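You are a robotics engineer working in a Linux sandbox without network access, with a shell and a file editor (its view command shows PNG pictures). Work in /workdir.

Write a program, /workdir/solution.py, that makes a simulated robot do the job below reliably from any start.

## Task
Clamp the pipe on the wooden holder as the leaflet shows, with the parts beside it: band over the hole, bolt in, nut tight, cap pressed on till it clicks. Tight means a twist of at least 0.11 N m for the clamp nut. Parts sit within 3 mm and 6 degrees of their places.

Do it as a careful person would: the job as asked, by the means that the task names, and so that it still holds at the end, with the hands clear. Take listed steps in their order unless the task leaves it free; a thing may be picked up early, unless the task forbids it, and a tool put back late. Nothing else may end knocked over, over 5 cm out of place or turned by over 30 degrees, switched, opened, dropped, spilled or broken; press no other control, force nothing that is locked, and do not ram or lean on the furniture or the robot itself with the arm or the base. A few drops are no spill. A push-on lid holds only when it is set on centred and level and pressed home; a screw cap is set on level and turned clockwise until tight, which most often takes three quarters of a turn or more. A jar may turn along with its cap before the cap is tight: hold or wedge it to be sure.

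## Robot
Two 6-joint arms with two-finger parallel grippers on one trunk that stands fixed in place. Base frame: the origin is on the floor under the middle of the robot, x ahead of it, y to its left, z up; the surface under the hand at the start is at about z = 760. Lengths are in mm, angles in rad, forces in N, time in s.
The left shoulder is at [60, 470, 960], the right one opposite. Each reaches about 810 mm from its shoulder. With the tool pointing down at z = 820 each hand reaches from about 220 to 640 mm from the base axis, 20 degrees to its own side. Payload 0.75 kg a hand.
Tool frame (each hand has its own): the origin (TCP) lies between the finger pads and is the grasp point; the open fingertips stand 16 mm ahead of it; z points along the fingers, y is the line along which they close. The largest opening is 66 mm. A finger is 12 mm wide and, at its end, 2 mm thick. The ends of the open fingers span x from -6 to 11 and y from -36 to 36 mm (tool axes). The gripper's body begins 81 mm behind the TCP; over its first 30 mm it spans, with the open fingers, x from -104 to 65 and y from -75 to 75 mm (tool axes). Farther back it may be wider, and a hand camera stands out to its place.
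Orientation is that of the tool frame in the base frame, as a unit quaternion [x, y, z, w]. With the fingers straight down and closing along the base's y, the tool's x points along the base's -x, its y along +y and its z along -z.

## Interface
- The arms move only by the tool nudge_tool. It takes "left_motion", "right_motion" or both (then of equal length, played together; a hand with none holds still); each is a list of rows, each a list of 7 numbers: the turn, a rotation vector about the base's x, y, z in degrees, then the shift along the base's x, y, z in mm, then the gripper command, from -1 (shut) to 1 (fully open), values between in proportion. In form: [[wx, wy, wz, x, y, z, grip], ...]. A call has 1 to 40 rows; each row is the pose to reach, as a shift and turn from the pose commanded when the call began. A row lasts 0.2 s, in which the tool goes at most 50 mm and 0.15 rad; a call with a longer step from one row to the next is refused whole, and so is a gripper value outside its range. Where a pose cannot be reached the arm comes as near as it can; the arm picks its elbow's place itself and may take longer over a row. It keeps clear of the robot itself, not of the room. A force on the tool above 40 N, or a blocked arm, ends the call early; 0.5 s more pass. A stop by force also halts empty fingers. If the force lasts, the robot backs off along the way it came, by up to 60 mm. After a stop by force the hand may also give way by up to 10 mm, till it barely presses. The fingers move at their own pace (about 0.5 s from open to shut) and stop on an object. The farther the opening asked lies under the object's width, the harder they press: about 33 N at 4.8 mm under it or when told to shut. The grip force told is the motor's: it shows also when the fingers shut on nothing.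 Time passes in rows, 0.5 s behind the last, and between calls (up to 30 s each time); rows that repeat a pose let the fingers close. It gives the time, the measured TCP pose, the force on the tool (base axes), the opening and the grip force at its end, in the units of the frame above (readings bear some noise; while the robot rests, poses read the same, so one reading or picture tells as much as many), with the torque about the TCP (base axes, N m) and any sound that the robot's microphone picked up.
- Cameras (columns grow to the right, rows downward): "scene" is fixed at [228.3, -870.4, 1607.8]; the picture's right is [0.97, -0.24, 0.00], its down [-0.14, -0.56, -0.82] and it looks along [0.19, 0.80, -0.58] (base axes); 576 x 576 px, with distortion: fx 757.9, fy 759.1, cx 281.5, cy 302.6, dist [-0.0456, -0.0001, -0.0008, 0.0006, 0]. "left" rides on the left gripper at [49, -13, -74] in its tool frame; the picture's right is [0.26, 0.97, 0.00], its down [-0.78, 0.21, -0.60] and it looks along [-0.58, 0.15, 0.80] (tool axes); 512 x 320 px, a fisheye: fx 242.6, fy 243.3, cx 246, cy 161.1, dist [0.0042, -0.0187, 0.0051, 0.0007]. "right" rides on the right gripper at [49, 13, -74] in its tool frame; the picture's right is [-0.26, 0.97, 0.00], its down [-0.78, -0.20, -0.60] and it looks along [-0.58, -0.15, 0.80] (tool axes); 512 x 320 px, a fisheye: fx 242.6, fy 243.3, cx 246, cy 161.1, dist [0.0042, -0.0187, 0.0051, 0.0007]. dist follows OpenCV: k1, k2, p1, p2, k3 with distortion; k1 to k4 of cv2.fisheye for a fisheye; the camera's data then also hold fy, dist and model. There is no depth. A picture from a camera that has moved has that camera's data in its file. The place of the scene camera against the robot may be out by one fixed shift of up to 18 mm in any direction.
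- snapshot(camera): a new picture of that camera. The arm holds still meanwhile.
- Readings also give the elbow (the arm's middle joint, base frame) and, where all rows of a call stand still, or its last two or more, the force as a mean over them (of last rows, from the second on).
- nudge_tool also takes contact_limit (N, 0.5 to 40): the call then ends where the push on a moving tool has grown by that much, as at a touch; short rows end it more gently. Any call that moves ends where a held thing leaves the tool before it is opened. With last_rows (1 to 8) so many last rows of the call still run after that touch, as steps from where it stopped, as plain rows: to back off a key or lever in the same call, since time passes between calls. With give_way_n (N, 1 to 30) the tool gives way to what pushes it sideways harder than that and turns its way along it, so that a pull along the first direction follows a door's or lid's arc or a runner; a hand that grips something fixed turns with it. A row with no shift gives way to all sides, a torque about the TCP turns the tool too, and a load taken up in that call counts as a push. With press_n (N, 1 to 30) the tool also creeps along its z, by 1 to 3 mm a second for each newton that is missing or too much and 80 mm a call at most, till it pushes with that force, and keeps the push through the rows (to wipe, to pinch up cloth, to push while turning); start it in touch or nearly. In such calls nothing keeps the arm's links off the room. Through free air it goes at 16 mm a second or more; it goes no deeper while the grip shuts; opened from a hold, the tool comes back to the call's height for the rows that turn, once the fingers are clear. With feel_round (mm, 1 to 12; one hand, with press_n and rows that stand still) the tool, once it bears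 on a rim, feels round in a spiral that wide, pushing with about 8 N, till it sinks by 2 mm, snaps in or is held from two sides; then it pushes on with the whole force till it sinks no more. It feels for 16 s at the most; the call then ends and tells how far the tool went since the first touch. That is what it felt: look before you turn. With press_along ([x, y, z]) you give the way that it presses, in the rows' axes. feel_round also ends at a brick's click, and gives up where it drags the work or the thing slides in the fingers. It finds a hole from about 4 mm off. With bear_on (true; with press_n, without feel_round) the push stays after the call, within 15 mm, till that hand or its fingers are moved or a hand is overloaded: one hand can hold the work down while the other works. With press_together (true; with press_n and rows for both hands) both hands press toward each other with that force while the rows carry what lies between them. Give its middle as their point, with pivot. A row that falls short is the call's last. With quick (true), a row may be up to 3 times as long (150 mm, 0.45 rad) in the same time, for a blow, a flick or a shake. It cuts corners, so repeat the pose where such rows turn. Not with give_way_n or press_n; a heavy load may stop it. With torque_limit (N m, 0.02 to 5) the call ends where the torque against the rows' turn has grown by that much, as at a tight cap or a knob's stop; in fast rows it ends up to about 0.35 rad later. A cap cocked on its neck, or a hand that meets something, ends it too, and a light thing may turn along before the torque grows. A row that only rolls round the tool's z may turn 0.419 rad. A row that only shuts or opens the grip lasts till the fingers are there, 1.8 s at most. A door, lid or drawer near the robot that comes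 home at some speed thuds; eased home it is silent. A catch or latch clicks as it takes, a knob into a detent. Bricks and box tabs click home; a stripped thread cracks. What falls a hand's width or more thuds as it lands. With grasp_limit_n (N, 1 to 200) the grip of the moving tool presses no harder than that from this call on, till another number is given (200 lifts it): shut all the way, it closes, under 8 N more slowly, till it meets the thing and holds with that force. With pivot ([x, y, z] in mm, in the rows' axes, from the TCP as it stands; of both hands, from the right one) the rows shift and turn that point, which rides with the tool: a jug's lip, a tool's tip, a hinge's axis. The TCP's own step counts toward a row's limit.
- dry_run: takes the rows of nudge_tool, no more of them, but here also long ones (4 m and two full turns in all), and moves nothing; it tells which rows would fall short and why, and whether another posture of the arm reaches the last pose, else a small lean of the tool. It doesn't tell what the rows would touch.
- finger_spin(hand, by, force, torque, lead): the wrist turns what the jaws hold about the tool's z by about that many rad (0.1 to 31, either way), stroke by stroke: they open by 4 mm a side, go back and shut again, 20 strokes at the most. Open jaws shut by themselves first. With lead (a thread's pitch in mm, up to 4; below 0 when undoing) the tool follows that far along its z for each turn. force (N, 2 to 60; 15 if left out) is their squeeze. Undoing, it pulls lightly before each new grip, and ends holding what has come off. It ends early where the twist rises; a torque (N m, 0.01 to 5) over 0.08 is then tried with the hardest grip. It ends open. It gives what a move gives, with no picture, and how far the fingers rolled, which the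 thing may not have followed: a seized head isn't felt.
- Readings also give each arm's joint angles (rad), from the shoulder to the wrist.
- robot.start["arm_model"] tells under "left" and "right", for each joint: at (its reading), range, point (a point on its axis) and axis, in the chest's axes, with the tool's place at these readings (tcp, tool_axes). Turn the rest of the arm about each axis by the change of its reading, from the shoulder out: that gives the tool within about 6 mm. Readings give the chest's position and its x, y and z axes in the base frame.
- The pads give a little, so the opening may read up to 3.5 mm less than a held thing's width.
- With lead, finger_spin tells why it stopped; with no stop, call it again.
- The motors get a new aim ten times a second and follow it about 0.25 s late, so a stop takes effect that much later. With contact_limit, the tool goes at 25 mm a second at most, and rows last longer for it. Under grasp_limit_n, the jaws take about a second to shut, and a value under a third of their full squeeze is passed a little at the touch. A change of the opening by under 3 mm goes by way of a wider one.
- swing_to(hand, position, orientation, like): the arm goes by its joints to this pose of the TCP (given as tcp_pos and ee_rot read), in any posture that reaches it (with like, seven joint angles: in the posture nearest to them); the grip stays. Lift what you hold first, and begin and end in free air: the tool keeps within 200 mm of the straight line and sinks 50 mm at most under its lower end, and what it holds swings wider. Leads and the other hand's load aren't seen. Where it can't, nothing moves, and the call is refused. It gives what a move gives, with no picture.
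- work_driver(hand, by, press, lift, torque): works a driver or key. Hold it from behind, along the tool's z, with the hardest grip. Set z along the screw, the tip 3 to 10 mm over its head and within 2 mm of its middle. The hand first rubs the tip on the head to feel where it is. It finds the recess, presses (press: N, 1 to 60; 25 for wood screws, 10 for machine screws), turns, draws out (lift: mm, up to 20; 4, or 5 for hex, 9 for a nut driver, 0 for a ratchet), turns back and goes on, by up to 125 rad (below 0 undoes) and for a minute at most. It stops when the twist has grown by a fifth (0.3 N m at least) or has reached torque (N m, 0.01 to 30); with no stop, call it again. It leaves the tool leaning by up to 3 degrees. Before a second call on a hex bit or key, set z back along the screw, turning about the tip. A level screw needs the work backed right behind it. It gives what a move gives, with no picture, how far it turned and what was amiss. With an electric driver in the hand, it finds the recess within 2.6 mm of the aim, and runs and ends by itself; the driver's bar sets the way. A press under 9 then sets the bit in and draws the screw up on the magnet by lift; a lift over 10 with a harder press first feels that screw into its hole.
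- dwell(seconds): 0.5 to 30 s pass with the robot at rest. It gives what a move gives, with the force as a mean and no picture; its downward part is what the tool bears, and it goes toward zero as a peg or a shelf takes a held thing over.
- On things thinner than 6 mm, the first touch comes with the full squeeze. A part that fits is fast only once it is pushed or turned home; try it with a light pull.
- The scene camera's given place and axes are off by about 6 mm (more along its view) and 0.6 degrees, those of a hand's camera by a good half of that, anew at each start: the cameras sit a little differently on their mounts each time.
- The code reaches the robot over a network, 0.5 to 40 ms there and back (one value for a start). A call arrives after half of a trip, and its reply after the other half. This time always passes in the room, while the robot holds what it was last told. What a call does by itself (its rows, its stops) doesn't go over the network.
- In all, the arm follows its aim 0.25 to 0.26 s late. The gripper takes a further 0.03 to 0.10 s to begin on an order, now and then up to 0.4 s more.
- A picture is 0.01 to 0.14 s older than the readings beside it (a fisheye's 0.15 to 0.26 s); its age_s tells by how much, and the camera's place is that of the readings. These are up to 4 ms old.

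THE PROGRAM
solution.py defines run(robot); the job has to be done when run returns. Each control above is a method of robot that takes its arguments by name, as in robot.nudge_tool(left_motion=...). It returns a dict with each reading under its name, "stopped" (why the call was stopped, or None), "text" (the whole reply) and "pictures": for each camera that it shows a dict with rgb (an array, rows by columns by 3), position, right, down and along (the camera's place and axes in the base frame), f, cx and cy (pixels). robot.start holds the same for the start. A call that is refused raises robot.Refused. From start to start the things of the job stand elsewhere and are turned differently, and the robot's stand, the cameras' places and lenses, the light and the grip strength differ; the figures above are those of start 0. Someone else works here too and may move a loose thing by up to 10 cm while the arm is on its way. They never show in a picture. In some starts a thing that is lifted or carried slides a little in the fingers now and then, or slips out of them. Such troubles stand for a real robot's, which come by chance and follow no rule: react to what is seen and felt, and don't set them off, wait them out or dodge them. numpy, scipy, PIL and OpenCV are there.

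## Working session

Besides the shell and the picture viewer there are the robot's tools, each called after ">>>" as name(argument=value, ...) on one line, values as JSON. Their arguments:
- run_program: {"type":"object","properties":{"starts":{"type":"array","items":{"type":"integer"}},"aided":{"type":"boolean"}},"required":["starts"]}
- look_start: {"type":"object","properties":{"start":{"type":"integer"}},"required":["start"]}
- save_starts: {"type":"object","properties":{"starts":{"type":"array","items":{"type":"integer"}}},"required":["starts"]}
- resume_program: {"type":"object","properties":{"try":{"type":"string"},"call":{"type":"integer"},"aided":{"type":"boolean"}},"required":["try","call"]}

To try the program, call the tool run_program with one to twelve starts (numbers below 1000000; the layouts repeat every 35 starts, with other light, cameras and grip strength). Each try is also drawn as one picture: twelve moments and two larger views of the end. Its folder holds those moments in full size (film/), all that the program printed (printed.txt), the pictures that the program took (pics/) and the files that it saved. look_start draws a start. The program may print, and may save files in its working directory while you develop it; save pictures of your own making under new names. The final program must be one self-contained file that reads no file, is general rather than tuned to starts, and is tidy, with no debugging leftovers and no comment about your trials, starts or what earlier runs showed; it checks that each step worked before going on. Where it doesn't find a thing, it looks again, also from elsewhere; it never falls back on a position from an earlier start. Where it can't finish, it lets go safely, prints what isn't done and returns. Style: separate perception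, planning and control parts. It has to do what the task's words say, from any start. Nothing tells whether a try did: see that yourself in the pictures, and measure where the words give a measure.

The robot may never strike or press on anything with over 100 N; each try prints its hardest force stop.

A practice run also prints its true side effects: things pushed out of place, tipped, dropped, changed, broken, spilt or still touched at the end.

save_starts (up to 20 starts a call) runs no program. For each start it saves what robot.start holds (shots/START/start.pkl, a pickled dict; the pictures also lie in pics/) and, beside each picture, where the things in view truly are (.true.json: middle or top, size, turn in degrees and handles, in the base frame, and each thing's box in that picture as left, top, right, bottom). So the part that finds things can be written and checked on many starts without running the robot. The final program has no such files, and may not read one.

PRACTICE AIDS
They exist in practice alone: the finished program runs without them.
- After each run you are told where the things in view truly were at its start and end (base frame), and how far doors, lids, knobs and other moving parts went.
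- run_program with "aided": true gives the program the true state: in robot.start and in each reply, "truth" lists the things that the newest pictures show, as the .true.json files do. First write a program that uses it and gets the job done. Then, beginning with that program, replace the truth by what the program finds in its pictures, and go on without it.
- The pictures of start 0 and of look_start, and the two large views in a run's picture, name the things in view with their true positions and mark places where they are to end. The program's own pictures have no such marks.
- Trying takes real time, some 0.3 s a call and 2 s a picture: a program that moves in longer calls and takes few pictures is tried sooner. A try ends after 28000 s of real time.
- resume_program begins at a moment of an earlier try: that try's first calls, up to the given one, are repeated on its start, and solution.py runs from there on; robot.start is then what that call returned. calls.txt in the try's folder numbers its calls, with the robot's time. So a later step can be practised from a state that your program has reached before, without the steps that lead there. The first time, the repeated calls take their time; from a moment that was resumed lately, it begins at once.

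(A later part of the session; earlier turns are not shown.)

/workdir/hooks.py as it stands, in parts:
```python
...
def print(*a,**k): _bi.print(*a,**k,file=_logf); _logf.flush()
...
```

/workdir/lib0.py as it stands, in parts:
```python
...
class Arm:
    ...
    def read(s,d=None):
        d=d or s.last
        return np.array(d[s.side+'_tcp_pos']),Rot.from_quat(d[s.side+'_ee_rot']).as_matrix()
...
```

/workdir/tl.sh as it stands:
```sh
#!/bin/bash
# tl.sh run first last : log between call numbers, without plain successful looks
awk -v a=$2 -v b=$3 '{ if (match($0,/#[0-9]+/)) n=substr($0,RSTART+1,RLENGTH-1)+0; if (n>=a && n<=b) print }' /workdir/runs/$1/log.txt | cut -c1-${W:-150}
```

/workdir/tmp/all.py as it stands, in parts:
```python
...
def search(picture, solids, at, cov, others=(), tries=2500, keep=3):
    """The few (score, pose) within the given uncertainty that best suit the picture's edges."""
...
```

```bash
cd /workdir && W=150 ./tl.sh 032_start164 126 545 | grep -v " ok 0\.\| holder " | cut -c1-130 | head -150
```

```text
FIT_BOLT  #126 t222
LOCATE bolt #126 t222
INSPECT bolt #126 t222
  #133 inspect 1.44
  #133 plan bolt ('right', 0, '(-151 -149 1)')
PICK right bolt #133 t236
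  #142 settle r True n1 q2 1.09 (-0.2 -0.2 -0.0)(0.3 -0.2 0.4) F(1 0 -1)
  #143 step r (-0.4 -0.4 -0.8)(0.1 -0.0 0.3) F(-4 -4 2) tip(-98.6 -172.9 25.0)
  #144 set_gap r 7.4 f 26.6
PUT_DOWN right #146 t247
  #149 line r (0.4 -0.3 0.3)(0.0 0.0 0.1) F(1 2 2) tip(-147.7 -149.2 31.9)
  #150 line r (-0.1 -0.7 1.4)(0.0 0.1 0.3) F(-3 -3 5) tip(-147.9 -149.9 24.0)
LOCATE bolt #153 t257
INSPECT bolt #153 t257
  #160 inspect 1.44
  #160 plan bolt ('left', 9, False)
PICK left bolt #160 t266
  #170 step l (0.4 -0.7 -0.7)(-0.3 -0.4 -0.1) F(-4 5 2) tip(-149.3 -150.3 25.5)
  #171 set_gap l 7.4 f 26.9
SHOVE_BAND  #177 t298
  #178 line l (-0.5 0.2 -0.9)(-0.3 -0.2 -0.1) F(1 1 3) tip(-38.5 24.9 71.3)
  #181 line l (2.2 2.1 -1.0)(-0.1 -0.1 0.3) F(-8 7 1) tip(-36.3 -13.4 70.5)
  #182 l bolt NO 0.20 n48 d0.0/0 (-38.3 -11.5 42.0) t0 y-90 E(5.0 -4.8 0.0) T t24 y-105 slip(0 0 -3 -0 0 -0)
  #183 r bolt NO 0.18 n47 d0.0/0 (-38.3 -11.5 42.0) t0 y-90 E(5.0 -4.8 0.0) T t24 y-105 slip(0 0 -3 -0 0 -0)
  #182 l bolt NO 0.22 n51 d0.0/0 (-46.6 -3.2 43.5) t25 y-90 E(1.2 -1.0 0.1) T t24 y-105 slip(-8 -8 -1 -17 18 0)
Setback: the bolt has swung in the fingers.
FREE_HANDS  #183 t309
BACK_OUT  #183 t309
  #185 line l (0.1 -0.3 -1.3)(-0.2 -0.3 -0.1) F(10 -7 -3) tip(-57.3 -14.9 69.0)
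LAY_ASIDE left #185 t313
PUT_DOWN left #185 t313
  #190 line l (-0.2 -2.6 0.5)(-0.3 -0.0 -0.1) F(-7 7 2) tip(-29.8 -184.3 39.0)
  #191 line l (1.3 -1.1 2.2)(-0.1 -0.2 0.0) F(-5 6 3) tip(-28.5 -185.4 31.8)
TAKE_STOCK bolt #195 t340
  #202 review {'band': np.True_}
FIT_BOLT  #202 t351
LOCATE bolt #202 t351
INSPECT bolt #202 t351
  #209 inspect 1.42
  #209 plan bolt ('right', 9, '(-151 -149 1)')
PICK right bolt #209 t366
  #218 step r (0.2 0.1 0.8)(0.1 -0.2 0.4) F(-1 -2 2) tip(-27.1 -183.3 27.1)
  #221 settle r True n3 q2 0.97 (-0.7 -0.2 0.2)(0.1 -0.0 0.3) F(-6 -5 -2)
  #222 set_gap r 7.5 f 27.0
Setback: the bolt slipped out of the fingers.
FREE_HANDS  #223 t378
TAKE_STOCK bolt #225 t383
  #227 l bolt NO 0.14 n63 d0.0/0 (-47.8 -25.6 38.0) t0 y0 E(-16.5 157.1 38.0) T t0 y-104
  #231 review {'band': np.True_, 'bolt': np.False_}
FIT_BAND  #231 t393
  #231 plan band ('left', 38, False)
PICK left band #231 t393
  #240 settle l True n1 q2 1.27 (1.1 -0.1 2.2)(-0.4 0.0 -0.3) F(2 -1 2)
  #241 step l (-1.4 1.0 -3.0)(-0.3 0.7 -0.8) F(-8 4 3) tip(-1.7 -4.9 42.6)
  #243 settle l True n2 q2 1.27 (-0.4 -1.4 -0.5)(-1.2 0.6 -0.4) F(-1 1 -0)
  #244 set_gap l 31.5 f 27.4
  #247 line l (-0.3 2.9 -0.4)(0.1 0.3 -0.0) F(-14 4 3) tip(0.0 -3.7 44.1)
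  #250 line l (0.5 4.5 -0.1)(0.1 0.4 -0.1) F(6 -6 -2) tip(0.3 21.3 44.5)
  #253 step l (-0.4 3.2 0.4)(-0.5 0.1 -0.4) F(-4 2 1) tip(-0.3 20.7 44.6)
  #254 step l (-0.7 1.0 0.4)(-0.5 -0.6 0.1) F(-2 2 1) tip(-0.3 15.5 44.6)
  #255 step l (-0.5 -2.1 -0.1)(0.4 -0.8 -0.2) F(3 -2 -0) tip(0.0 17.4 44.0)
LEAVE  #257 t421
FIT_BOLT  #262 t425
LOCATE bolt #262 t425
  #278 find bolt 0.76 ('(-30 -185 1)', 'T', '(-31 -183 15)') n6
INSPECT bolt #278 t452
  #284 inspect 1.42
  #284 plan bolt ('right', 9, '(-151 -149 1)')
PICK right bolt #284 t461
  #293 settle r True n1 q2 0.96 (-1.0 -0.0 -1.0)(-0.3 0.1 0.6) F(-2 -2 -1)
  #294 step r (0.9 1.5 3.7)(0.2 -0.4 0.6) F(1 1 2) tip(-27.7 -181.8 29.9)
  #298 settle r True n4 q2 0.99 (0.4 0.6 -1.3)(0.3 -0.8 0.3) F(2 2 -1)
  #299 set_gap r 7.9 f 27.2
PUT_DOWN right #301 t473
  #304 line r (-2.4 -0.7 -2.4)(-0.3 0.4 0.5) F(-3 -4 2) tip(-151.7 -147.6 29.7)
  #305 line r (0.3 0.2 0.8)(0.1 -0.1 0.4) F(0 0 5) tip(-151.4 -147.4 23.9)
LOCATE bolt #308 t481
INSPECT bolt #308 t481
  #315 inspect 1.46
  #315 plan bolt ('left', 1, False)
PICK left bolt #315 t488
  #325 step l (-0.8 0.9 -2.2)(0.0 0.4 -0.2) F(-6 11 2) tip(-154.5 -150.8 24.0)
  #326 settle l True n1 q2 0.93 (-1.1 -0.1 -0.6)(-0.2 0.5 0.0) F(-3 5 -1)
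  #327 set_gap l 7.4 f 27.0
SHOVE_BAND  #332 t516
  #333 line l (-1.0 -0.8 -0.3)(-0.2 -0.1 -0.5) F(1 -2 3) tip(-39.0 27.0 69.5)
  #336 settle l True n1 q2 1.32 (-0.6 0.0 0.2)(-0.1 -0.6 -0.4) F(5 -4 0)
  #337 line l (2.6 0.3 -0.3)(-0.1 -0.4 0.2) F(-8 9 0) tip(-35.0 -12.7 66.8)
  #340 step l (2.2 1.0 -0.6)(-1.4 0.1 -0.3) F(2 -1 -0) tip(-35.3 -18.1 66.3)
HOOK_BAND  #342 t530
  #343 line l (0.1 0.6 0.5)(-0.2 -0.1 -0.1) F(10 -8 -3) tip(-62.4 -10.0 68.2)
  #344 line l (0.3 -3.1 0.4)(-0.2 -0.3 -0.3) F(-4 2 2) tip(-57.3 -42.6 54.8)
  #345 l band NO 0.50 n18 d0.0/0 (0.0 -31.6 49.3) r-2.5 y-0 E(1.3 -0.9 0.6) T t5 y0
  #348 settle l True n2 q2 1.09 (0.1 -0.5 0.8)(-0.7 0.1 -0.2) F(0 -2 -1)
  #349 step l (-3.6 -1.7 1.8)(-0.6 -2.0 -0.0) F(-4 3 0) tip(-49.9 -40.1 56.2)
  #350 l band NO 0.37 n19 d0.0/0 (-0.0 -32.0 49.3) r-2.5 y0 E(0.3 -1.3 0.6) T t5 y0
  #352 step l (-4.1 -2.3 -0.6)(1.5 -2.2 0.1) F(0 -0 -5) tip(-49.8 -33.3 64.1)
  #355 step l (-7.4 -5.7 -1.3)(-0.1 -2.0 -0.7) F(2 -7 -0) tip(-45.5 -35.8 63.7)
SQUARE_NECK  #355 t553
  #356 line l (-5.2 -4.2 -1.4)(-0.2 0.2 -0.7) F(-10 9 1) tip(-43.4 -33.4 63.7)
  #357 l bolt NO 0.13 n36 d0.0/0 (-46.8 -33.4 39.2) t0 y-1 E(4.5 -0.6 -0.8) T t13 y-13 slip(0 -1 1 -0 -1 0)
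  #358 r bolt NO 0.12 n47 d0.0/0 (-46.8 -33.4 39.2) t0 y-1 E(4.5 -0.6 -0.8) T t13 y-13 slip(0 -1 1 -0 -1 0)
  #359 line l (-0.2 -0.0 -0.1)(-0.4 -0.2 -0.2) F(10 -9 -3) tip(-62.8 -37.0 66.4)
  #360 l bolt NO 0.14 n39 d0.0/0 (-66.3 -37.1 41.9) t0 y-0 E(3.9 -0.3 -0.1) T t13 y-12 slip(0 -1 1 -0 -1 0)
  #361 r bolt NO 0.24 n50 d0.0/0 (-66.3 -37.1 41.9) t0 y-0 E(3.9 -0.3 -0.1) T t13 y-12 slip(0 -1 1 -0 -1 0)
  #360 l bolt NO 0.30 n52 d0.0/0 (-66.3 -37.1 41.9) t0 y-0 E(3.9 -0.3 -0.1) T t13 y-12 slip(0 -1 1 -0 -1 0)
  #361 r bolt NO 0.35 n50 d0.0/0 (-66.3 -37.1 41.9) t0 y-0 E(3.9 -0.3 -0.1) T t13 y-12 slip(0 -1 1 -0 -1 0)
  #362 line l (0.1 -1.5 -0.3)(-0.2 -0.2 -0.1) F(-5 5 1) tip(-57.5 -41.0 54.6)
  #364 r bolt NO 0.24 n57 d0.0/0 (-63.1 -41.5 29.3) t5 y-0 E(0.0 -0.4 -1.7) T t13 y-12 slip(-2 -1 -0 -2 -5 0)
  #367 settle l True n3 q2 1.10 (-1.0 -0.1 0.1)(-1.8 -3.1 -0.1) F(-3 4 -2)
  #368 step l (-5.5 -1.2 1.3)(-1.7 -5.0 -0.0) F(-3 2 -0) tip(-47.8 -39.7 56.1)
  #370 r bolt NO 0.22 n61 d0.0/0 (-53.7 -40.7 30.4) t6 y-0 E(0.2 -0.5 -1.6) T t13 y-13 slip(-3 -1 -0 -1 -5 0)
  #371 step l (-2.5 -1.5 0.1)(-1.1 -1.8 -0.5) F(-10 8 1) tip(-43.2 -34.3 65.4)
  #373 r bolt NO 0.20 n58 d0.0/0 (-50.7 -34.9 40.4) t2 y-0 E(0.1 -1.0 -1.6) T t16 y-13 slip(-3 -1 -0 0 -6 0)
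  #374 step l (-6.3 -2.8 -0.2)(-0.7 -3.7 -0.6) F(4 -5 -0) tip(-39.1 -35.4 65.1)
SQUARE_NECK  #374 t586
  #375 line l (-1.3 -1.3 -4.4)(-0.1 0.1 -0.6) F(10 -11 -2) tip(-34.2 -32.9 60.9)
  #376 l bolt NO 0.21 n48 d0.0/0 (-43.2 -32.7 35.6) t0 y-1 E(2.1 -0.0 -2.4) T t29 y-15 slip(-3 -1 -0 -0 -6 0)
  #377 r bolt NO 0.15 n55 d0.0/0 (-43.2 -32.7 35.6) t0 y-1 E(2.1 -0.0 -2.4) T t29 y-15 slip(-3 -1 -0 -0 -6 0)
CARRY_BAND  #377 t593
  #378 line l (-1.9 -2.4 -0.8)(-0.2 -0.2 -0.6) F(11 -9 -2) tip(-36.5 -2.9 65.5)
  #379 l bolt NO 0.23 n51 d0.0/0 (-44.9 -2.9 40.6) t0 y-1 E(1.4 -0.2 -2.4) T t28 y-15 slip(-3 -1 -0 -0 -6 0)
  #380 r bolt NO 0.24 n59 d0.0/0 (-44.9 -2.9 40.6) t0 y-1 E(1.4 -0.2 -2.4) T t28 y-15 slip(-3 -1 -0 -0 -6 0)
  #382 settle l True n2 q2 1.08 (0.3 -1.2 -0.3)(0.2 -0.4 -0.3) F(7 -7 -1)
  #383 l bolt NO 0.24 n51 d0.0/0 (-44.2 -0.8 39.0) t0 y-0 E(2.0 -0.2 -3.0) T t28 y-15 slip(-3 -1 -0 -0 -6 0)
  #384 r bolt NO 0.18 n59 d0.0/0 (-44.2 -0.8 39.0) t0 y-0 E(2.0 -0.2 -3.0) T t28 y-15 slip(-3 -1 -0 -0 -6 0)
SEAT_BOLT  #384 t604
  #385 step l (-1.5 -1.1 -0.5)(0.3 -1.2 -0.1) F(3 -3 -1) tip(-33.2 -0.8 63.8)
SQUARE_NECK  #385 t606
  #386 line l (-0.0 -1.8 -0.4)(-0.4 -0.1 -0.1) F(6 -5 -1) tip(-33.2 -2.6 63.4)
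  #387 l bolt NO 0.22 n48 d0.0/0 (-41.5 -2.3 38.4) t1 y-0 E(1.5 0.4 -2.6) T t27 y-14 slip(-3 -1 -0 -0 -6 0)
  #388 r bolt NO 0.19 n58 d0.0/0 (-41.5 -2.3 38.4) t1 y-0 E(1.5 0.4 -2.6) T t27 y-14 slip(-3 -1 -0 -0 -6 0)
  #389 step l (-5.2 -2.2 0.0)(0.5 -1.8 -0.2) F(-10 7 -2) tip(-32.8 -1.8 64.1)
  #390 step l (-7.4 -4.3 -1.0)(-1.2 -1.3 -0.7) F(2 -4 1) tip(-31.6 -3.9 62.8)
  #391 step l (-1.9 -1.3 0.7)(-0.2 -1.3 -0.2) F(0 -0 -1) tip(-31.9 -1.0 63.0)
LEAVE  #391 t617
  #404 l bolt NO 0.12 n56 d0.0/0 (-45.8 -2.4 38.0) t0 y-0 E(-3.5 -0.7 -0.0) T t32 y-8
  #404 review {'band': np.True_, 'bolt': np.True_}
Setback: the bolt is not home.
FREE_HANDS  #404 t634
TAKE_STOCK bolt #405 t637
  #411 review {'band': np.True_, 'bolt': np.True_}
FIT_BOLT  #411 t646
  #411 plan bolt ('left', 0, False)
PICK left bolt #411 t646
  #416 l bolt NO 0.24 n50 d0.0/0 (-38.8 -2.3 38.0) t0 y-0 E(3.5 -0.6 0.0) T t32 y-8
  #419 l bolt NO 0.14 n50 d0.0/0 (-38.8 -2.3 38.0) t0 y-0 E(3.5 -0.6 0.0) T t32 y-8
  #420 settle l True n1 q2 1.01 (0.6 -0.6 1.3)(-0.3 0.1 -0.1) F(-4 3 2)
  #421 step l (0.6 -0.4 -1.0)(-0.0 0.4 -0.1) F(-6 5 1) tip(-35.7 -2.8 62.4)
  #422 set_gap l 7.8 f 26.6
```

```bash
cd /workdir && W=150 ./tl.sh 032_start164 171 183 | grep -v " holder " | cut -c1-130; echo; W=150 ./tl.sh 032_start164 327 358 | grep -v " holder " | cut -c1-130; RAW=1 SC=1.5 COLS=2 ./py show.py runs/032_start164 339,342,346,358 "holder:[-40,-25,45]" 3
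```

```text
  #171 set_gap l 7.4 f 26.9
  #173 l bolt ok 0.37 n44 d1.7/0 (-151.2 -149.9 35.6) t1 y-92 E(0.2 -0.1 1.6) T t1 y-103 slip(1 -0 -2 -0 0 0)
  #175 l band ok 0.36 n128 d0.6/2 (0.0 -0.3 49.4) r-8.1 y0 E(1.5 -0.6 -0.9) T t5 y0
  #175 l bolt ok 0.28 n46 d0.5/1 (-42.3 29.6 78.3) t0 y-90 E(0.9 0.3 2.3) T t0 y-101 slip(0 -0 -2 1 1 -0)
SHOVE_BAND  #177 t298
  #178 line l (-0.5 0.2 -0.9)(-0.3 -0.2 -0.1) F(1 1 3) tip(-38.5 24.9 71.3)
  #179 l band ok 0.24 n87 d0.4/0 (-0.0 0.1 49.3) r-5.1 y0 E(1.4 -0.2 -0.1) T t5 y0
  #180 r band ok 0.29 n244 d0.3/0 (-0.0 0.2 49.3) r-4.8 y0 E(1.3 -0.1 -0.1) T t5 y0
  #179 l bolt ok 0.36 n45 d0.2/1 (-41.5 27.9 44.1) t1 y-90 E(0.6 0.6 2.1) T t0 y-101 slip(0 -0 -2 1 0 0)
  #180 r bolt ok 0.40 n48 d1.3/0 (-41.2 27.7 43.0) t1 y-90 E(1.0 0.3 1.0) T t0 y-101 slip(0 0 -3 0 1 0)
  #181 line l (2.2 2.1 -1.0)(-0.1 -0.1 0.3) F(-8 7 1) tip(-36.3 -13.4 70.5)
  #182 l band ok 0.30 n113 d0.6/1 (-0.1 -24.3 49.3) r-5.6 y0 E(1.3 -0.7 -0.3) T t5 y0
  #183 r band ok 0.29 n228 d0.1/1 (-0.1 -24.2 49.3) r-4.7 y0 E(1.2 -0.6 -0.0) T t5 y0
  #182 l bolt NO 0.20 n48 d0.0/0 (-38.3 -11.5 42.0) t0 y-90 E(5.0 -4.8 0.0) T t24 y-105 slip(0 0 -3 -0 0 -0)
  #183 r bolt NO 0.18 n47 d0.0/0 (-38.3 -11.5 42.0) t0 y-90 E(5.0 -4.8 0.0) T t24 y-105 slip(0 0 -3 -0 0 -0)
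  #182 l bolt NO 0.22 n51 d0.0/0 (-46.6 -3.2 43.5) t25 y-90 E(1.2 -1.0 0.1) T t24 y-105 slip(-8 -8 -1 -17 18 0)
  #183 r bolt ok 0.39 n57 d1.4/5 (-46.8 -2.7 44.8) t27 y-91 E(0.5 -1.6 1.1) T t24 y-105 slip(-8 -8 -0 -16 23 -1)
Setback: the bolt has swung in the fingers.
FREE_HANDS  #183 t309
BACK_OUT  #183 t309

  #327 set_gap l 7.4 f 27.0
  #329 l bolt ok 0.48 n38 d0.9/0 (-154.4 -151.2 36.2) t0 y-79 E(0.8 -1.5 0.2) T t1 y-85 slip(1 -1 -0 0 0 0)
  #331 l band ok 0.48 n197 d0.3/1 (0.1 -0.2 49.3) r-8.3 y0 E(1.5 -0.5 -1.0) T t5 y0
  #331 l bolt ok 0.35 n38 d0.5/1 (-42.7 29.2 81.4) t1 y-0 E(1.5 -0.2 -0.6) T t0 y-6 slip(0 -1 0 -0 -0 0)
SHOVE_BAND  #332 t516
  #333 line l (-1.0 -0.8 -0.3)(-0.2 -0.1 -0.5) F(1 -2 3) tip(-39.0 27.0 69.5)
  #334 l band ok 0.37 n169 d0.4/2 (0.1 -0.1 49.4) r-7.2 y0 E(1.6 -0.4 -0.6) T t5 y0
  #335 r band ok 0.29 n242 d0.4/1 (0.0 0.1 49.4) r-6.1 y0 E(1.4 -0.2 -0.3) T t5 y0
  #334 l bolt ok 0.44 n38 d0.6/0 (-42.2 27.6 45.3) t0 y-1 E(2.2 0.3 -0.7) T t0 y-7 slip(0 -1 1 -0 -0 0)
  #335 r bolt ok 0.41 n46 d0.4/0 (-42.4 27.5 45.6) t0 y-1 E(1.8 0.2 -0.4) T t0 y-7 slip(-0 -1 1 -0 -1 0)
  #336 settle l True n1 q2 1.32 (-0.6 0.0 0.2)(-0.1 -0.6 -0.4) F(5 -4 0)
  #337 line l (2.6 0.3 -0.3)(-0.1 -0.4 0.2) F(-8 9 0) tip(-35.0 -12.7 66.8)
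  #338 l band ok 0.39 n133 d0.5/1 (0.1 -32.0 49.4) r-6.9 y0 E(1.6 -0.4 -0.5) T t5 y0
  #339 r band ok 0.23 n235 d0.2/0 (0.1 -31.9 49.4) r-6.5 y0 E(1.5 -0.3 -0.4) T t5 y0
  #338 l bolt ok 0.36 n30 d0.1/0 (-38.3 -12.7 42.2) t0 y0 E(0.9 -0.1 0.2) T t0 y-6 slip(-0 -1 1 -0 -0 0)
  #339 r bolt ok 0.32 n42 d0.1/0 (-38.4 -12.7 42.3) t0 y0 E(0.9 -0.1 0.3) T t0 y-6 slip(-0 -1 1 -0 -0 0)
  #340 step l (2.2 1.0 -0.6)(-1.4 0.1 -0.3) F(2 -1 -0) tip(-35.3 -18.1 66.3)
  #341 l band ok 0.39 n137 d0.3/1 (0.1 -37.8 49.3) r-6.3 y0 E(1.5 -0.1 -0.4) T t5 y0
  #342 r band ok 0.27 n231 d0.3/1 (-0.0 -37.6 49.4) r-5.1 y0 E(1.3 0.1 -0.0) T t5 y0
  #341 l bolt ok 0.35 n30 d0.1/0 (-38.5 -18.6 42.5) t1 y-0 E(0.8 0.4 0.5) T t1 y-7 slip(-0 -1 1 -0 -0 0)
  #342 r bolt ok 0.33 n39 d0.1/0 (-38.5 -18.6 42.7) t1 y-0 E(0.8 0.4 0.7) T t1 y-7 slip(-0 -1 1 -0 -0 0)
HOOK_BAND  #342 t530
  #343 line l (0.1 0.6 0.5)(-0.2 -0.1 -0.1) F(10 -8 -3) tip(-62.4 -10.0 68.2)
  #344 line l (0.3 -3.1 0.4)(-0.2 -0.3 -0.3) F(-4 2 2) tip(-57.3 -42.6 54.8)
  #345 l band NO 0.50 n18 d0.0/0 (0.0 -31.6 49.3) r-2.5 y-0 E(1.3 -0.9 0.6) T t5 y0
  #346 r band ok 0.31 n236 d0.6/0 (-0.0 -31.0 49.3) r-2.3 y-0 E(1.3 -0.3 0.7) T t5 y0
  #345 l bolt ok 0.44 n38 d0.2/1 (-61.2 -42.9 31.5) t1 y-0 E(0.8 -0.2 0.5) T t2 y-7 slip(-0 -1 1 -0 -1 0)
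  #346 r bolt ok 0.42 n49 d0.3/0 (-61.1 -42.9 31.3) t1 y-0 E(0.9 -0.2 0.3) T t2 y-7 slip(0 -1 1 -0 -1 0)
  #348 settle l True n2 q2 1.09 (0.1 -0.5 0.8)(-0.7 0.1 -0.2) F(0 -2 -1)
  #349 step l (-3.6 -1.7 1.8)(-0.6 -2.0 -0.0) F(-4 3 0) tip(-49.9 -40.1 56.2)
  #350 l band NO 0.37 n19 d0.0/0 (-0.0 -32.0 49.3) r-2.5 y0 E(0.3 -1.3 0.6) T t5 y0
  #351 r band ok 0.33 n211 d0.8/1 (-0.0 -31.2 49.3) r-1.8 y-0 E(0.3 -0.5 0.8) T t5 y0
  #350 l bolt ok 0.42 n37 d0.1/0 (-52.5 -40.8 32.5) t2 y-0 E(0.2 0.1 0.5) T t3 y-7 slip(-0 -1 1 -0 -2 0)
  #351 r bolt ok 0.37 n49 d1.0/1 (-52.0 -40.8 31.8) t2 y0 E(0.9 -0.0 -0.3) T t3 y-7 slip(0 -1 1 -0 -1 0)
  #352 step l (-4.1 -2.3 -0.6)(1.5 -2.2 0.1) F(0 -0 -5) tip(-49.8 -33.3 64.1)
  #353 l band ok 0.36 n24 d0.3/0 (0.0 -30.3 49.3) r5.1 y0 E(1.4 -0.6 0.7) T t3 y0
  #354 r band ok 0.29 n219 d0.1/0 (0.0 -30.2 49.3) r5.2 y-0 E(1.4 -0.5 0.8) T t3 y0
  #353 l bolt ok 0.40 n38 d0.3/0 (-52.6 -33.0 39.6) t2 y0 E(1.2 -0.6 -0.4) T t2 y-7 slip(-0 -1 1 -1 -1 0)
  #354 r bolt ok 0.33 n46 d0.3/0 (-52.5 -33.0 39.3) t2 y0 E(1.3 -0.7 -0.7) T t2 y-7 slip(0 -1 1 -0 -1 0)
  #355 step l (-7.4 -5.7 -1.3)(-0.1 -2.0 -0.7) F(2 -7 -0) tip(-45.5 -35.8 63.7)
SQUARE_NECK  #355 t553
  #356 line l (-5.2 -4.2 -1.4)(-0.2 0.2 -0.7) F(-10 9 1) tip(-43.4 -33.4 63.7)
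  #357 l band ok 0.32 n36 d0.4/0 (0.0 -30.9 49.3) r5.1 y-0 E(0.4 -0.2 0.8) T t2 y0
  #358 r band ok 0.28 n202 d0.2/0 (0.0 -30.8 49.4) r5.4 y-0 E(0.4 -0.1 0.9) T t2 y0
  #357 l bolt NO 0.13 n36 d0.0/0 (-46.8 -33.4 39.2) t0 y-1 E(4.5 -0.6 -0.8) T t13 y-13 slip(0 -1 1 -0 -1 0)
  #358 r bolt NO 0.12 n47 d0.0/0 (-46.8 -33.4 39.2) t0 y-1 E(4.5 -0.6 -0.8) T t13 y-13 slip(0 -1 1 -0 -1 0)
```

View /workdir/tmp/a.png

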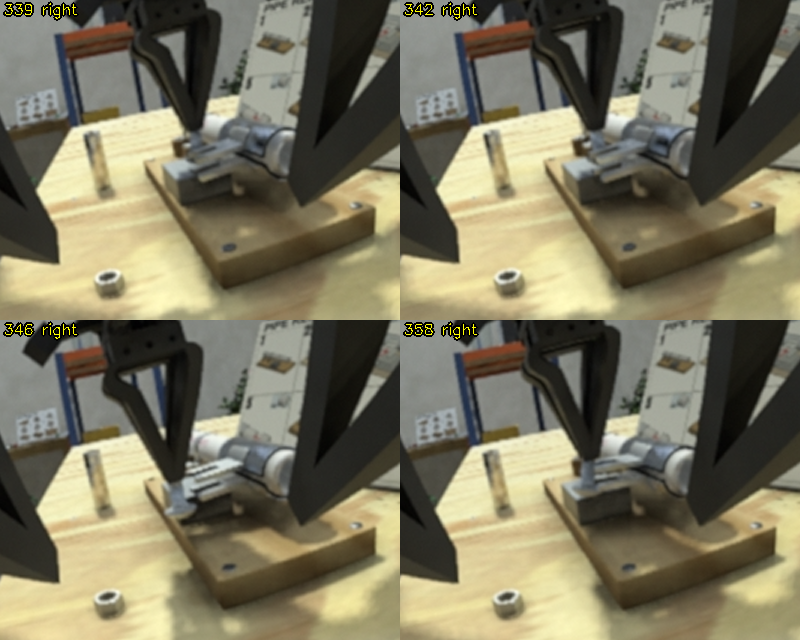

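```bash
cd /workdir && cat src/k_control.py
```

```text
# ======================================================================================
# Control: one arm
# ======================================================================================

SCATTER = np.array([2.7, 2.9, 3.9, 0, 0, 0]) * 1e-3      # how surely a big joint stops where it should
STIFFNESS = np.array([72, 360, 430, 108, 144, 27]) * 1e3   # N mm a radian
MOST_LEAD = 0.13   # a joint that trails its aim by much more counts as blocked
BIG = np.array([1, 1, 1, 0, 0, 0])
ROLL = np.eye(6)[5]
SWING = 0.62       # how far a leaning hand swings round a nut, either way
OPEN_GAP = 66.0
FINGERTIPS = TIP_Z * Z


class Trouble(Exception):
    """A step did not work."""


class Lost(Trouble):
    """A thing is not where a hand could get at it."""


def sag(q):
    """How far gravity pulls the joints from their aims."""
    upper, fore = np.sin(q[1] + 0.196), np.sin(q[1] + q[2])
    hand = fore * np.cos(q[4]) + np.cos(q[1] + q[2]) * np.cos(q[3]) * np.sin(q[4])
    return np.array([0, 16.3 * upper + 11.4 * fore + 0.6 * hand, 10.6 * fore + 6.7 * hand, 0, 0, 0]) * 1e-3


def play(q):
    """By how much each aim must lead before friction lets its joint move."""
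    return np.array([4.7, 2.06 + 520 * abs(sag(q)[1]), 7.2, 1.5, 0.5, 5]) * 1e-3


class Arm:
    """Moves one arm; poses are true poses of the tool in the base frame.

    The joints are springs with friction: aim is where the motors were last sent, and target is
    where the joints were meant to get by that.
    """

    def __init__(self, robot, belief, side):
        self.robot, self.belief, self.side = robot, belief, side
        self.reply, self.heard, self.holding, self.partner = robot.start, '', None, None
        self.grip = float(np.clip(2 * self.gap / OPEN_GAP - 1, -1, 1))
        self.mount = inverse(forward(side, self._read())) @ Picture(robot.start['pictures'][side]).told
        belief.add_arm(side, self._read(), self.mount)
        self._anchor(DOWN)

    @property
    def q(self):
        return self.belief.joints[self.side]

    @property
    def lead(self):
        """How far the joints' springs are wound."""
        return self.aim + sag(self.q) - self.q

    @property
    def tool(self):
        return self.belief.at(self.side)

    @property
    def gap(self):
        return self.reply[self.side + '_finger_gap']

    @property
    def twist(self):
        """The torque with which the wrist turns clockwise, in N m."""
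        return -self.tool[:3, 2] @ self.reply[self.side + '_moment']

    def _read(self):
        """The joint angles, refined by the finer reading of the tool's place."""
        q = joints_of(self.side, self.reply)
        tool, _, motion = chain(self.side, q)
        rate = motion[:3] - skew(tool[:3, 3]) @ motion[3:]
        miss = self.reply[self.side + '_tcp_pos'] - tool[:3, 3]
        return q + rate.T @ np.linalg.solve(rate @ rate.T + 200 ** 2 * np.eye(3), miss)

    def _anchor(self, rot=None):
        """At the start and after a stop, the motors hold the arm where it stands."""
        told = forward(self.side, self.q - sag(self.q))
        self.aim = solve(self.side, pose(told[:3, 3] - 2 * Z, told[:3, :3] if rot is None else rot))
        self.target = self.q

    def notice(self, reply):
        self.reply = reply
        self.belief.moved(self.side, self._read())

    def _send(self, aims, **options):
        """Plays joint aims as rows; tells whether they all ran."""
        steps = [self.aim]
        for aim in np.maximum(aims, (-9, -9, STRAIGHTEST, -9, -9, -9)):
            way = twist_of(inverse(forward(self.side, steps[-1])) @ forward(self.side, aim))
            n = int(max(np.linalg.norm(way[:3]) / 42, np.linalg.norm(way[3:]) / 0.14)) + 1
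            steps += list(np.linspace(steps[-1], aim, n + 1)[1:])
        for first in range(0, len(steps) - 1, 40):
            start, *tools = (forward(self.side, aim) for aim in steps[first:first + 41])
            rows = [np.r_[rotvec_of(tool[:3, :3] @ start[:3, :3].T) / DEG, tool[:3, 3] - start[:3, 3],
                          self.grip].tolist() for tool in tools]
            try:
                reply = self.robot.nudge_tool(**{self.side + '_motion': rows}, **options)
            except self.robot.Refused as refusal:
                raise Trouble(f'a move was refused: {refusal}') from refusal
            self.aim = steps[first + len(rows)]
            self.notice(reply)
            self.partner.notice(reply)
            self.heard += str(reply.get('heard') or '')
            ran = not reply['stopped'] and 'out of reach' not in reply['text']
            if not ran:
                self._anchor()
                break
        if self.holding and (self.gap < 3 or 'left the tool' in (reply['stopped'] or '')):
            name = self.unhand()
            self.belief.drop(name)
            raise Trouble(f'the {name} slipped out of the fingers')
        return ran

    def unhand(self):
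        """The held part moves with the hand no longer; tells its name."""
        name, self.holding = self.holding, None
        self.belief.hang(name, 'holder')
        return name

    def follow(self, path, rest=0, touching=False, force=np.zeros(3)):
        """Goes through joint readings, leading each joint by the play of its friction.

        A force is added to what the hand exerts anyway; it keeps a sliding part from binding.
        """
        before = last = self.target if touching else self.q
        wound = self._wound(force, apply(self.tool, FINGERTIPS))
        lead, aims = np.clip(self.aim + sag(last) - last, -play(last), play(last)), []
        for q in path:
            lead = lead + (np.sign(q - last) * play(q) - lead) * np.minimum(1, np.abs(q - last) / 0.002)
            lead = np.where(q == last, 0, lead)
            last = self.target = q
            aims.append(q + lead + wound - sag(q))
        ran = self._send(aims + aims[-1:] * rest)
        if ran and not touching:
            driven = BIG * (np.abs(lead) > 0.85 * play(last)) * (np.abs(self.q - before) > 0.004)
            self._learn(driven * np.clip(last - self.q, -0.006, 0.006))
        return ran

    def _learn(self, short):
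        """Joints that fall short in free air hint that the aim is not quite where it is reckoned."""
        wrist, reckoned = (chain(self.side, self.aim - share * short)[1][3] for share in (0.15, 0))
        self.aim = solve(self.side, pose(wrist - reckoned) @ forward(self.side, self.aim))

    def line(self, goals, pace=20.0, rest=0, touching=False, **how):
        """Goes straight to a pose, or through several, by pace mm a row."""
        tools = [self.belief.tool_at(self.side, self.target) if touching else self.tool]
        for goal in np.reshape(goals, (-1, 4, 4)):
            start = tools[-1]
            way = twist_of(inverse(start) @ goal)
            n = int(max(np.linalg.norm(way[:3]), 120 * np.linalg.norm(way[3:])) / pace) + 1
            tools += [slerp(start, goal, (k + 1) / n) for k in range(n)]
        path = self.belief.joints_for(self.side, tools[1:])
        path[:, 5] = np.unwrap(np.r_[self.q[5], path[:, 5]])[1:].clip(-3.1, 3.1)
        return self.follow(path, rest, touching, **how)

    def _rate(self, spot):
        """How a point that rides with the tool moves with the joints, and how the tool turns."""
        motion = chain(self.side, self.q + self.belief.values[self.side + ' arm'])[2]
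        return np.vstack([motion[:3] - skew(spot) @ motion[3:], motion[3:]])

    def _wound(self, force, spot):
        """How far the joints' springs are wound when the hand exerts a force at a spot."""
        return self._rate(spot)[:3].T @ force / STIFFNESS

    def miss(self, goal, point=FINGERTIPS):
        """The shift that a point of the tool still lacks, and the turn."""
        tool = self.tool
        return np.r_[apply(goal, point) - apply(tool, point), rotvec_of(goal[:3, :3] @ tool[:3, :3].T)]

    def step(self, goal, within=1.0, point=FINGERTIPS, pace=12.0, rest=0):
        """Goes a short way, sparing the big joints where the wrist will do.

        within tells how much a miss matters along x, y and z.
        """
        weights = np.r_[np.ones(3) / within, np.full(3, 30.0)]
        way = self.miss(goal, point)
        miss, rate = weights * way, weights[:, None] * self._rate(apply(self.tool, point))
        options = []
        for used in itertools.product((0, 1), (0, 1), (0, 1), [1], [1], [1]):
            moves = rate * used
            step = np.linalg.solve(moves.T @ moves + 8 ** 2 * np.eye(6), moves.T @ miss) * used
            options.append((np.sum((miss - rate @ step) ** 2) + np.sum((moves * SCATTER) ** 2), step))
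        step = min(options, key=lambda option: option[0])[1]
        step += BIG * np.sign(step) * np.clip(np.sign(step) * self.lead - play(self.q), 0, 0.006)
        n = int(max(np.linalg.norm(way[:3]) / pace, np.abs(step).sum() / 0.08)) + 1
        self.target = self.q
        return self.follow(np.linspace(self.q, self.q + step, n + 1)[1:], rest, True)

    def settle(self, goal, within=1.0, point=FINGERTIPS, tries=7):
        """Steps toward a pose till it is reached within so many mm; tells whether it was."""
        for attempt in range(tries + 1):
            miss = self.miss(goal, point)
            if np.linalg.norm(np.r_[miss[:3] / within, 12 * miss[3:]]) < 1 + 0.12 * attempt:
                return True
            if attempt == tries or not self.step(goal, within, point):
                break
        return False

    def shove(self, goal, within, point=FINGERTIPS, most=(0.5, 3, 0)):
        """Settles a hand that slides something, adding up to most mm that friction kept back of a step."""
        extra = np.zeros(3)
        for _ in range(4):
            if np.all(np.abs(self.miss(goal, point)[:3]) < within):
                return
            self.step(pose(extra) @ goal, (1, 1, 1.5), point, 2, rest=1)
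            miss = self.miss(goal, point)[:3]
            extra = np.clip(miss + extra * (extra * miss > 0), np.negative(most), most)

    def slack(self):
        """The aim at which the joints are unwound, so that the hand stays where it is."""
        self.target = self.q
        return self.q - sag(self.q) + (1 - BIG) * np.clip(self.lead, -0.003, 0.003)

    def roll(self, angle, pivot, pace=0.13, unwind=True, sway=0.0, **options):
        """Turns the downward hand clockwise round a point of it; tells whether it went all the way.

        Only the wrist moves, and near the middle of its range the waist too, by sway times as much.
        """
        start = np.where(ROLL, self.aim, self.slack()) if unwind else self.aim
        first = self.tool
        wrist = np.linalg.inv(self._rate(apply(first, pivot))[[0, 1, 5], 3:])
        angles = np.linspace(0, angle, int(abs(angle) / pace) + 2)[1:]
        aims = start + np.outer(angles, ROLL)
        aims[:, 0] += sway * (np.clip(aims[:, 5], -SWING, SWING) - np.clip(start[5], -SWING, SWING))
        for (aim, turned), _ in itertools.product(zip(aims, angles), range(3)):
            tool = self.belief.tool_at(self.side, self.q + aim - start)
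            short = wrap(heading_of(first) - turned - heading_of(tool))
            aim[3:] += wrist @ np.r_[apply(first - tool, pivot)[:2], short]
        self.target = self.target + aims[-1] - start
        aims[:, 0] += unwind * np.sign(aims[:, 0] - start[0]) * play(start)[0]
        return self._send(aims, **options)

    def push(self, force, spot):
        """Winds the joints so that the hand presses with this force where it bears on something."""
        wound = self._wound(force, spot)
        lead = np.clip(wound + np.clip(wound, -play(self.q), play(self.q)), -MOST_LEAD, MOST_LEAD)
        self.target = self.q
        return self._send(np.linspace(self.aim, self.q + lead - sag(self.q), 7)[1:])

    def relax(self):
        self._send([self.slack()] * 2)

    def set_gap(self, gap, rows=2):
        self.grip = float(np.clip(2 * gap / OPEN_GAP - 1, -1, 1))
        if self._send([self.slack()] * rows) or self._send([self.slack()] * rows):
            drift = BIG * (self.q - self.target)
            self._learn(np.clip(-2 * drift, -0.012, 0.012) * (np.abs(drift) > 0.0035))
        return self.gap
```

```bash
cd /workdir && cat > tmp/sh1.py <<'E'
import re,glob,sys
for f in sorted(glob.glob('runs/0[23][0-9]_start*/log.txt')):
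    if f[5:8]<'024': continue
    L=open(f).read().split('\n')
    for i,l in enumerate(L):
        if l.startswith('SHOVE_BAND'):
            band=[];bolt=[];hook=None;out=''
            for m in L[i+1:]:
                if m.startswith('HOOK_BAND'): hook=(len(band),len(bolt))
                elif m.startswith('Setback'): out=m[9:40];break
                elif m.startswith('SQUARE') or m.startswith('CARRY'): break
                g=re.search(r'#(\d+) [lr] (band|bolt) \w\w \S+ n\d+ \S+ \((\S+) (\S+) (\S+)\) (\S+) y(\S+) E\((\S+) (\S+) (\S+)\) T t(\d+)',m)
                if g:
                    p=[float(g[k])-float(g[k+5]) for k in (3,4,5)]+[float(g[7]),int(g[11])]
                    (band if g[2]=='band' else bolt).append(p)
            if hook and len(band)>hook[0]:
                b0,b1,t=band[hook[0]-1],band[hook[0]],bolt[hook[1]-1]
                print(f[5:-8].ljust(13),'bolt x%.1f z%.1f yaw%4.0f tilt%2d'%(t[0],t[2],t[3],t[4]),'off %.1f'%(t[1]-b0[1]),'band %.1f -> %.1f'%(b0[1],b1[1]),'n',hook[0]//2,'<<<' if abs(b0[1]-b1[1])>1.6 or t[4]>6 else '',out)
            else: print(f[5:-8].ljust(13),'--',bolt[-1] if bolt else '',out)
E
./py tmp/sh1.py
```

```text
024_start1    bolt x-41.2 z43.1 yaw  -0 tilt 2 off 18.6 band -36.7 -> -36.7 n 3  
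024_start2    bolt x-43.1 z44.0 yaw   0 tilt 4 off 18.7 band -36.7 -> -36.8 n 3  
024_start22   bolt x-42.6 z44.1 yaw  -0 tilt 2 off 18.4 band -36.7 -> -36.7 n 3  
024_start7    bolt x-44.3 z42.0 yaw -90 tilt 1 off 20.6 band -38.6 -> -38.7 n 3  
024_start8    bolt x-43.5 z40.0 yaw  -0 tilt 2 off 20.8 band -39.7 -> -39.7 n 3  
025_start13   bolt x-41.4 z43.0 yaw  -1 tilt 2 off 18.6 band -36.7 -> -36.7 n 3  
025_start17   bolt x-41.1 z43.0 yaw -90 tilt 1 off 18.7 band -36.6 -> -36.7 n 3  
025_start19   bolt x-43.0 z43.0 yaw   0 tilt 2 off 18.9 band -37.7 -> -37.7 n 3  
025_start29   bolt x-40.7 z42.0 yaw  -0 tilt 2 off 18.5 band -37.7 -> -37.7 n 3  
026_start35   bolt x-41.1 z44.0 yaw  -0 tilt 2 off 17.4 band -37.7 -> -37.7 n 3  
026_start39   bolt x-42.3 z42.0 yaw   0 tilt 1 off 18.6 band -36.7 -> -37.7 n 3  
026_start44   bolt x-40.4 z43.0 yaw  -1 tilt 1 off 18.5 band -38.6 -> -38.7 n 3  
026_start45   bolt x-42.4 z42.0 yaw  -1 tilt 2 off 20.6 band -39.7 -> -39.7 n 3  
026_start49   bolt x-40.8 z42.1 yaw  -0 tilt 2 off 18.5 band -38.7 -> -38.7 n 3  
027_start15   bolt x-43.3 z45.0 yaw  -0 tilt 2 off 19.8 band -36.7 -> -36.7 n 3  
027_start18   bolt x-41.8 z42.0 yaw  -0 tilt 2 off 19.6 band -38.7 -> -38.7 n 3  
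027_start27   bolt x-41.5 z43.0 yaw   0 tilt 1 off 18.6 band -37.7 -> -37.7 n 3  
027_start31   bolt x-43.1 z43.0 yaw  -0 tilt 3 off 18.7 band -37.8 -> -37.7 n 3  
027_start35   bolt x-42.6 z42.0 yaw  -0 tilt 2 off 18.4 band -36.7 -> -36.7 n 3  
027_start38   bolt x-40.2 z45.0 yaw  90 tilt 2 off 18.5 band -36.7 -> -36.7 n 3  
029_start107  bolt x-42.0 z43.0 yaw  -0 tilt 3 off 18.7 band -36.7 -> -36.8 n 3  
029_start109  bolt x-42.4 z42.0 yaw  -0 tilt 2 off 18.5 band -37.7 -> -37.7 n 3  
029_start110  bolt x-43.3 z42.0 yaw   0 tilt 4 off 18.7 band -37.8 -> -37.7 n 3  
029_start111  bolt x-43.6 z43.0 yaw   0 tilt 2 off 18.9 band -36.7 -> -36.7 n 3  
029_start116  bolt x-42.5 z42.1 yaw  -0 tilt 2 off 18.6 band -36.7 -> -36.7 n 3  
029_start117  bolt x-42.5 z44.0 yaw -91 tilt 3 off 19.2 band -37.7 -> -37.8 n 3  
029_start123  bolt x-42.0 z42.0 yaw   0 tilt 4 off 18.5 band -36.7 -> -37.7 n 3  
029_start129  bolt x-42.5 z43.0 yaw  -0 tilt 2 off 18.3 band -36.6 -> -36.7 n 3  
029_start130  bolt x-42.6 z42.0 yaw  -0 tilt 3 off 18.5 band -36.7 -> -36.7 n 3  
029_start135  bolt x-41.6 z45.0 yaw  -0 tilt 3 off 18.6 band -37.7 -> -38.7 n 3  
030_start140  bolt x-42.9 z44.0 yaw   0 tilt 2 off 18.7 band -36.7 -> -37.7 n 3  
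030_start141  bolt x-41.1 z43.0 yaw  -1 tilt 2 off 19.3 band -38.6 -> -38.7 n 3  
030_start142  bolt x-43.2 z43.0 yaw   0 tilt 1 off 18.8 band -36.7 -> -36.7 n 3  
030_start143  bolt x-43.5 z43.0 yaw -91 tilt 1 off 17.3 band -37.6 -> -37.7 n 3  
030_start144  bolt x-41.6 z43.0 yaw  -0 tilt 2 off 18.5 band -37.7 -> -37.7 n 3  
030_start145  bolt x-40.3 z42.0 yaw   0 tilt 1 off 17.9 band -35.7 -> -36.8 n 3  
030_start146  bolt x-43.3 z43.0 yaw  -0 tilt 1 off 18.6 band -35.7 -> -35.7 n 3  
030_start147  bolt x-43.3 z44.0 yaw -90 tilt 1 off 18.6 band -37.6 -> -37.8 n 3  the bolt did not get under the 
030_start147  bolt x-42.3 z43.0 yaw -90 tilt 1 off 26.9 band -38.7 -> -38.7 n 1  
030_start148  bolt x-42.1 z50.1 yaw  90 tilt72 off 6.1 band -39.7 -> -39.7 n 5 <<< the band has fallen off the blo
030_start149  bolt x-42.1 z43.0 yaw  -1 tilt 1 off 17.8 band -36.7 -> -37.7 n 3  
031_start142  bolt x-42.1 z43.0 yaw   0 tilt 1 off 19.8 band -37.8 -> -37.7 n 3  
031_start146  bolt x-42.0 z45.1 yaw  -0 tilt 1 off 18.5 band -36.7 -> -36.7 n 3  
031_start147  bolt x-42.2 z42.0 yaw -91 tilt 1 off 20.4 band -38.6 -> -38.7 n 3  
031_start148  bolt x-43.4 z43.0 yaw  -1 tilt 2 off 18.7 band -37.8 -> -37.6 n 3  
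031_start150  bolt x-41.6 z43.1 yaw  -0 tilt 2 off 18.8 band -36.7 -> -36.7 n 3  
031_start151  bolt x-42.7 z42.0 yaw   0 tilt 1 off 18.7 band -36.7 -> -36.7 n 3  
031_start152  bolt x-42.4 z43.1 yaw -90 tilt 2 off 18.2 band -36.7 -> -28.6 n 3 <<< 
031_start153  bolt x-41.4 z43.0 yaw  -0 tilt 6 off 18.7 band -37.7 -> -37.7 n 4  
031_start154  bolt x-42.6 z42.0 yaw  -0 tilt 2 off 18.7 band -37.7 -> -37.7 n 3  
031_start155  bolt x-40.9 z41.1 yaw  -1 tilt 2 off 19.6 band -37.7 -> -37.7 n 3  
032_start152  bolt x-41.1 z44.0 yaw -90 tilt 2 off 18.3 band -37.7 -> -37.7 n 3  
032_start156  bolt x-42.5 z42.0 yaw  -1 tilt 1 off 17.6 band -37.7 -> -38.7 n 3  
032_start157  bolt x-41.5 z42.0 yaw -90 tilt 1 off 18.7 band -37.7 -> -37.8 n 3  
032_start158  bolt x-43.8 z44.0 yaw  -0 tilt 2 off 17.8 band -36.7 -> -36.7 n 3  
032_start159  bolt x-43.1 z42.0 yaw  -0 tilt 2 off 19.5 band -38.7 -> -38.7 n 3  
032_start161  bolt x-42.4 z45.0 yaw -91 tilt 3 off 18.6 band -36.7 -> -36.7 n 3  
032_start162  bolt x-41.5 z45.0 yaw  -0 tilt 2 off 19.6 band -38.7 -> -38.7 n 3  
032_start163  bolt x-42.5 z45.0 yaw  -1 tilt 3 off 18.6 band -38.7 -> -38.7 n 3  
032_start164  -- [-47.3, -1.1, 43.699999999999996, -91.0, 24] the bolt has swung in the finge
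032_start164  bolt x-39.3 z42.0 yaw  -0 tilt 1 off 18.7 band -37.7 -> -30.7 n 3 <<< 
032_start165  bolt x-41.1 z43.0 yaw  -0 tilt 3 off 19.5 band -38.7 -> -38.7 n 4  
```

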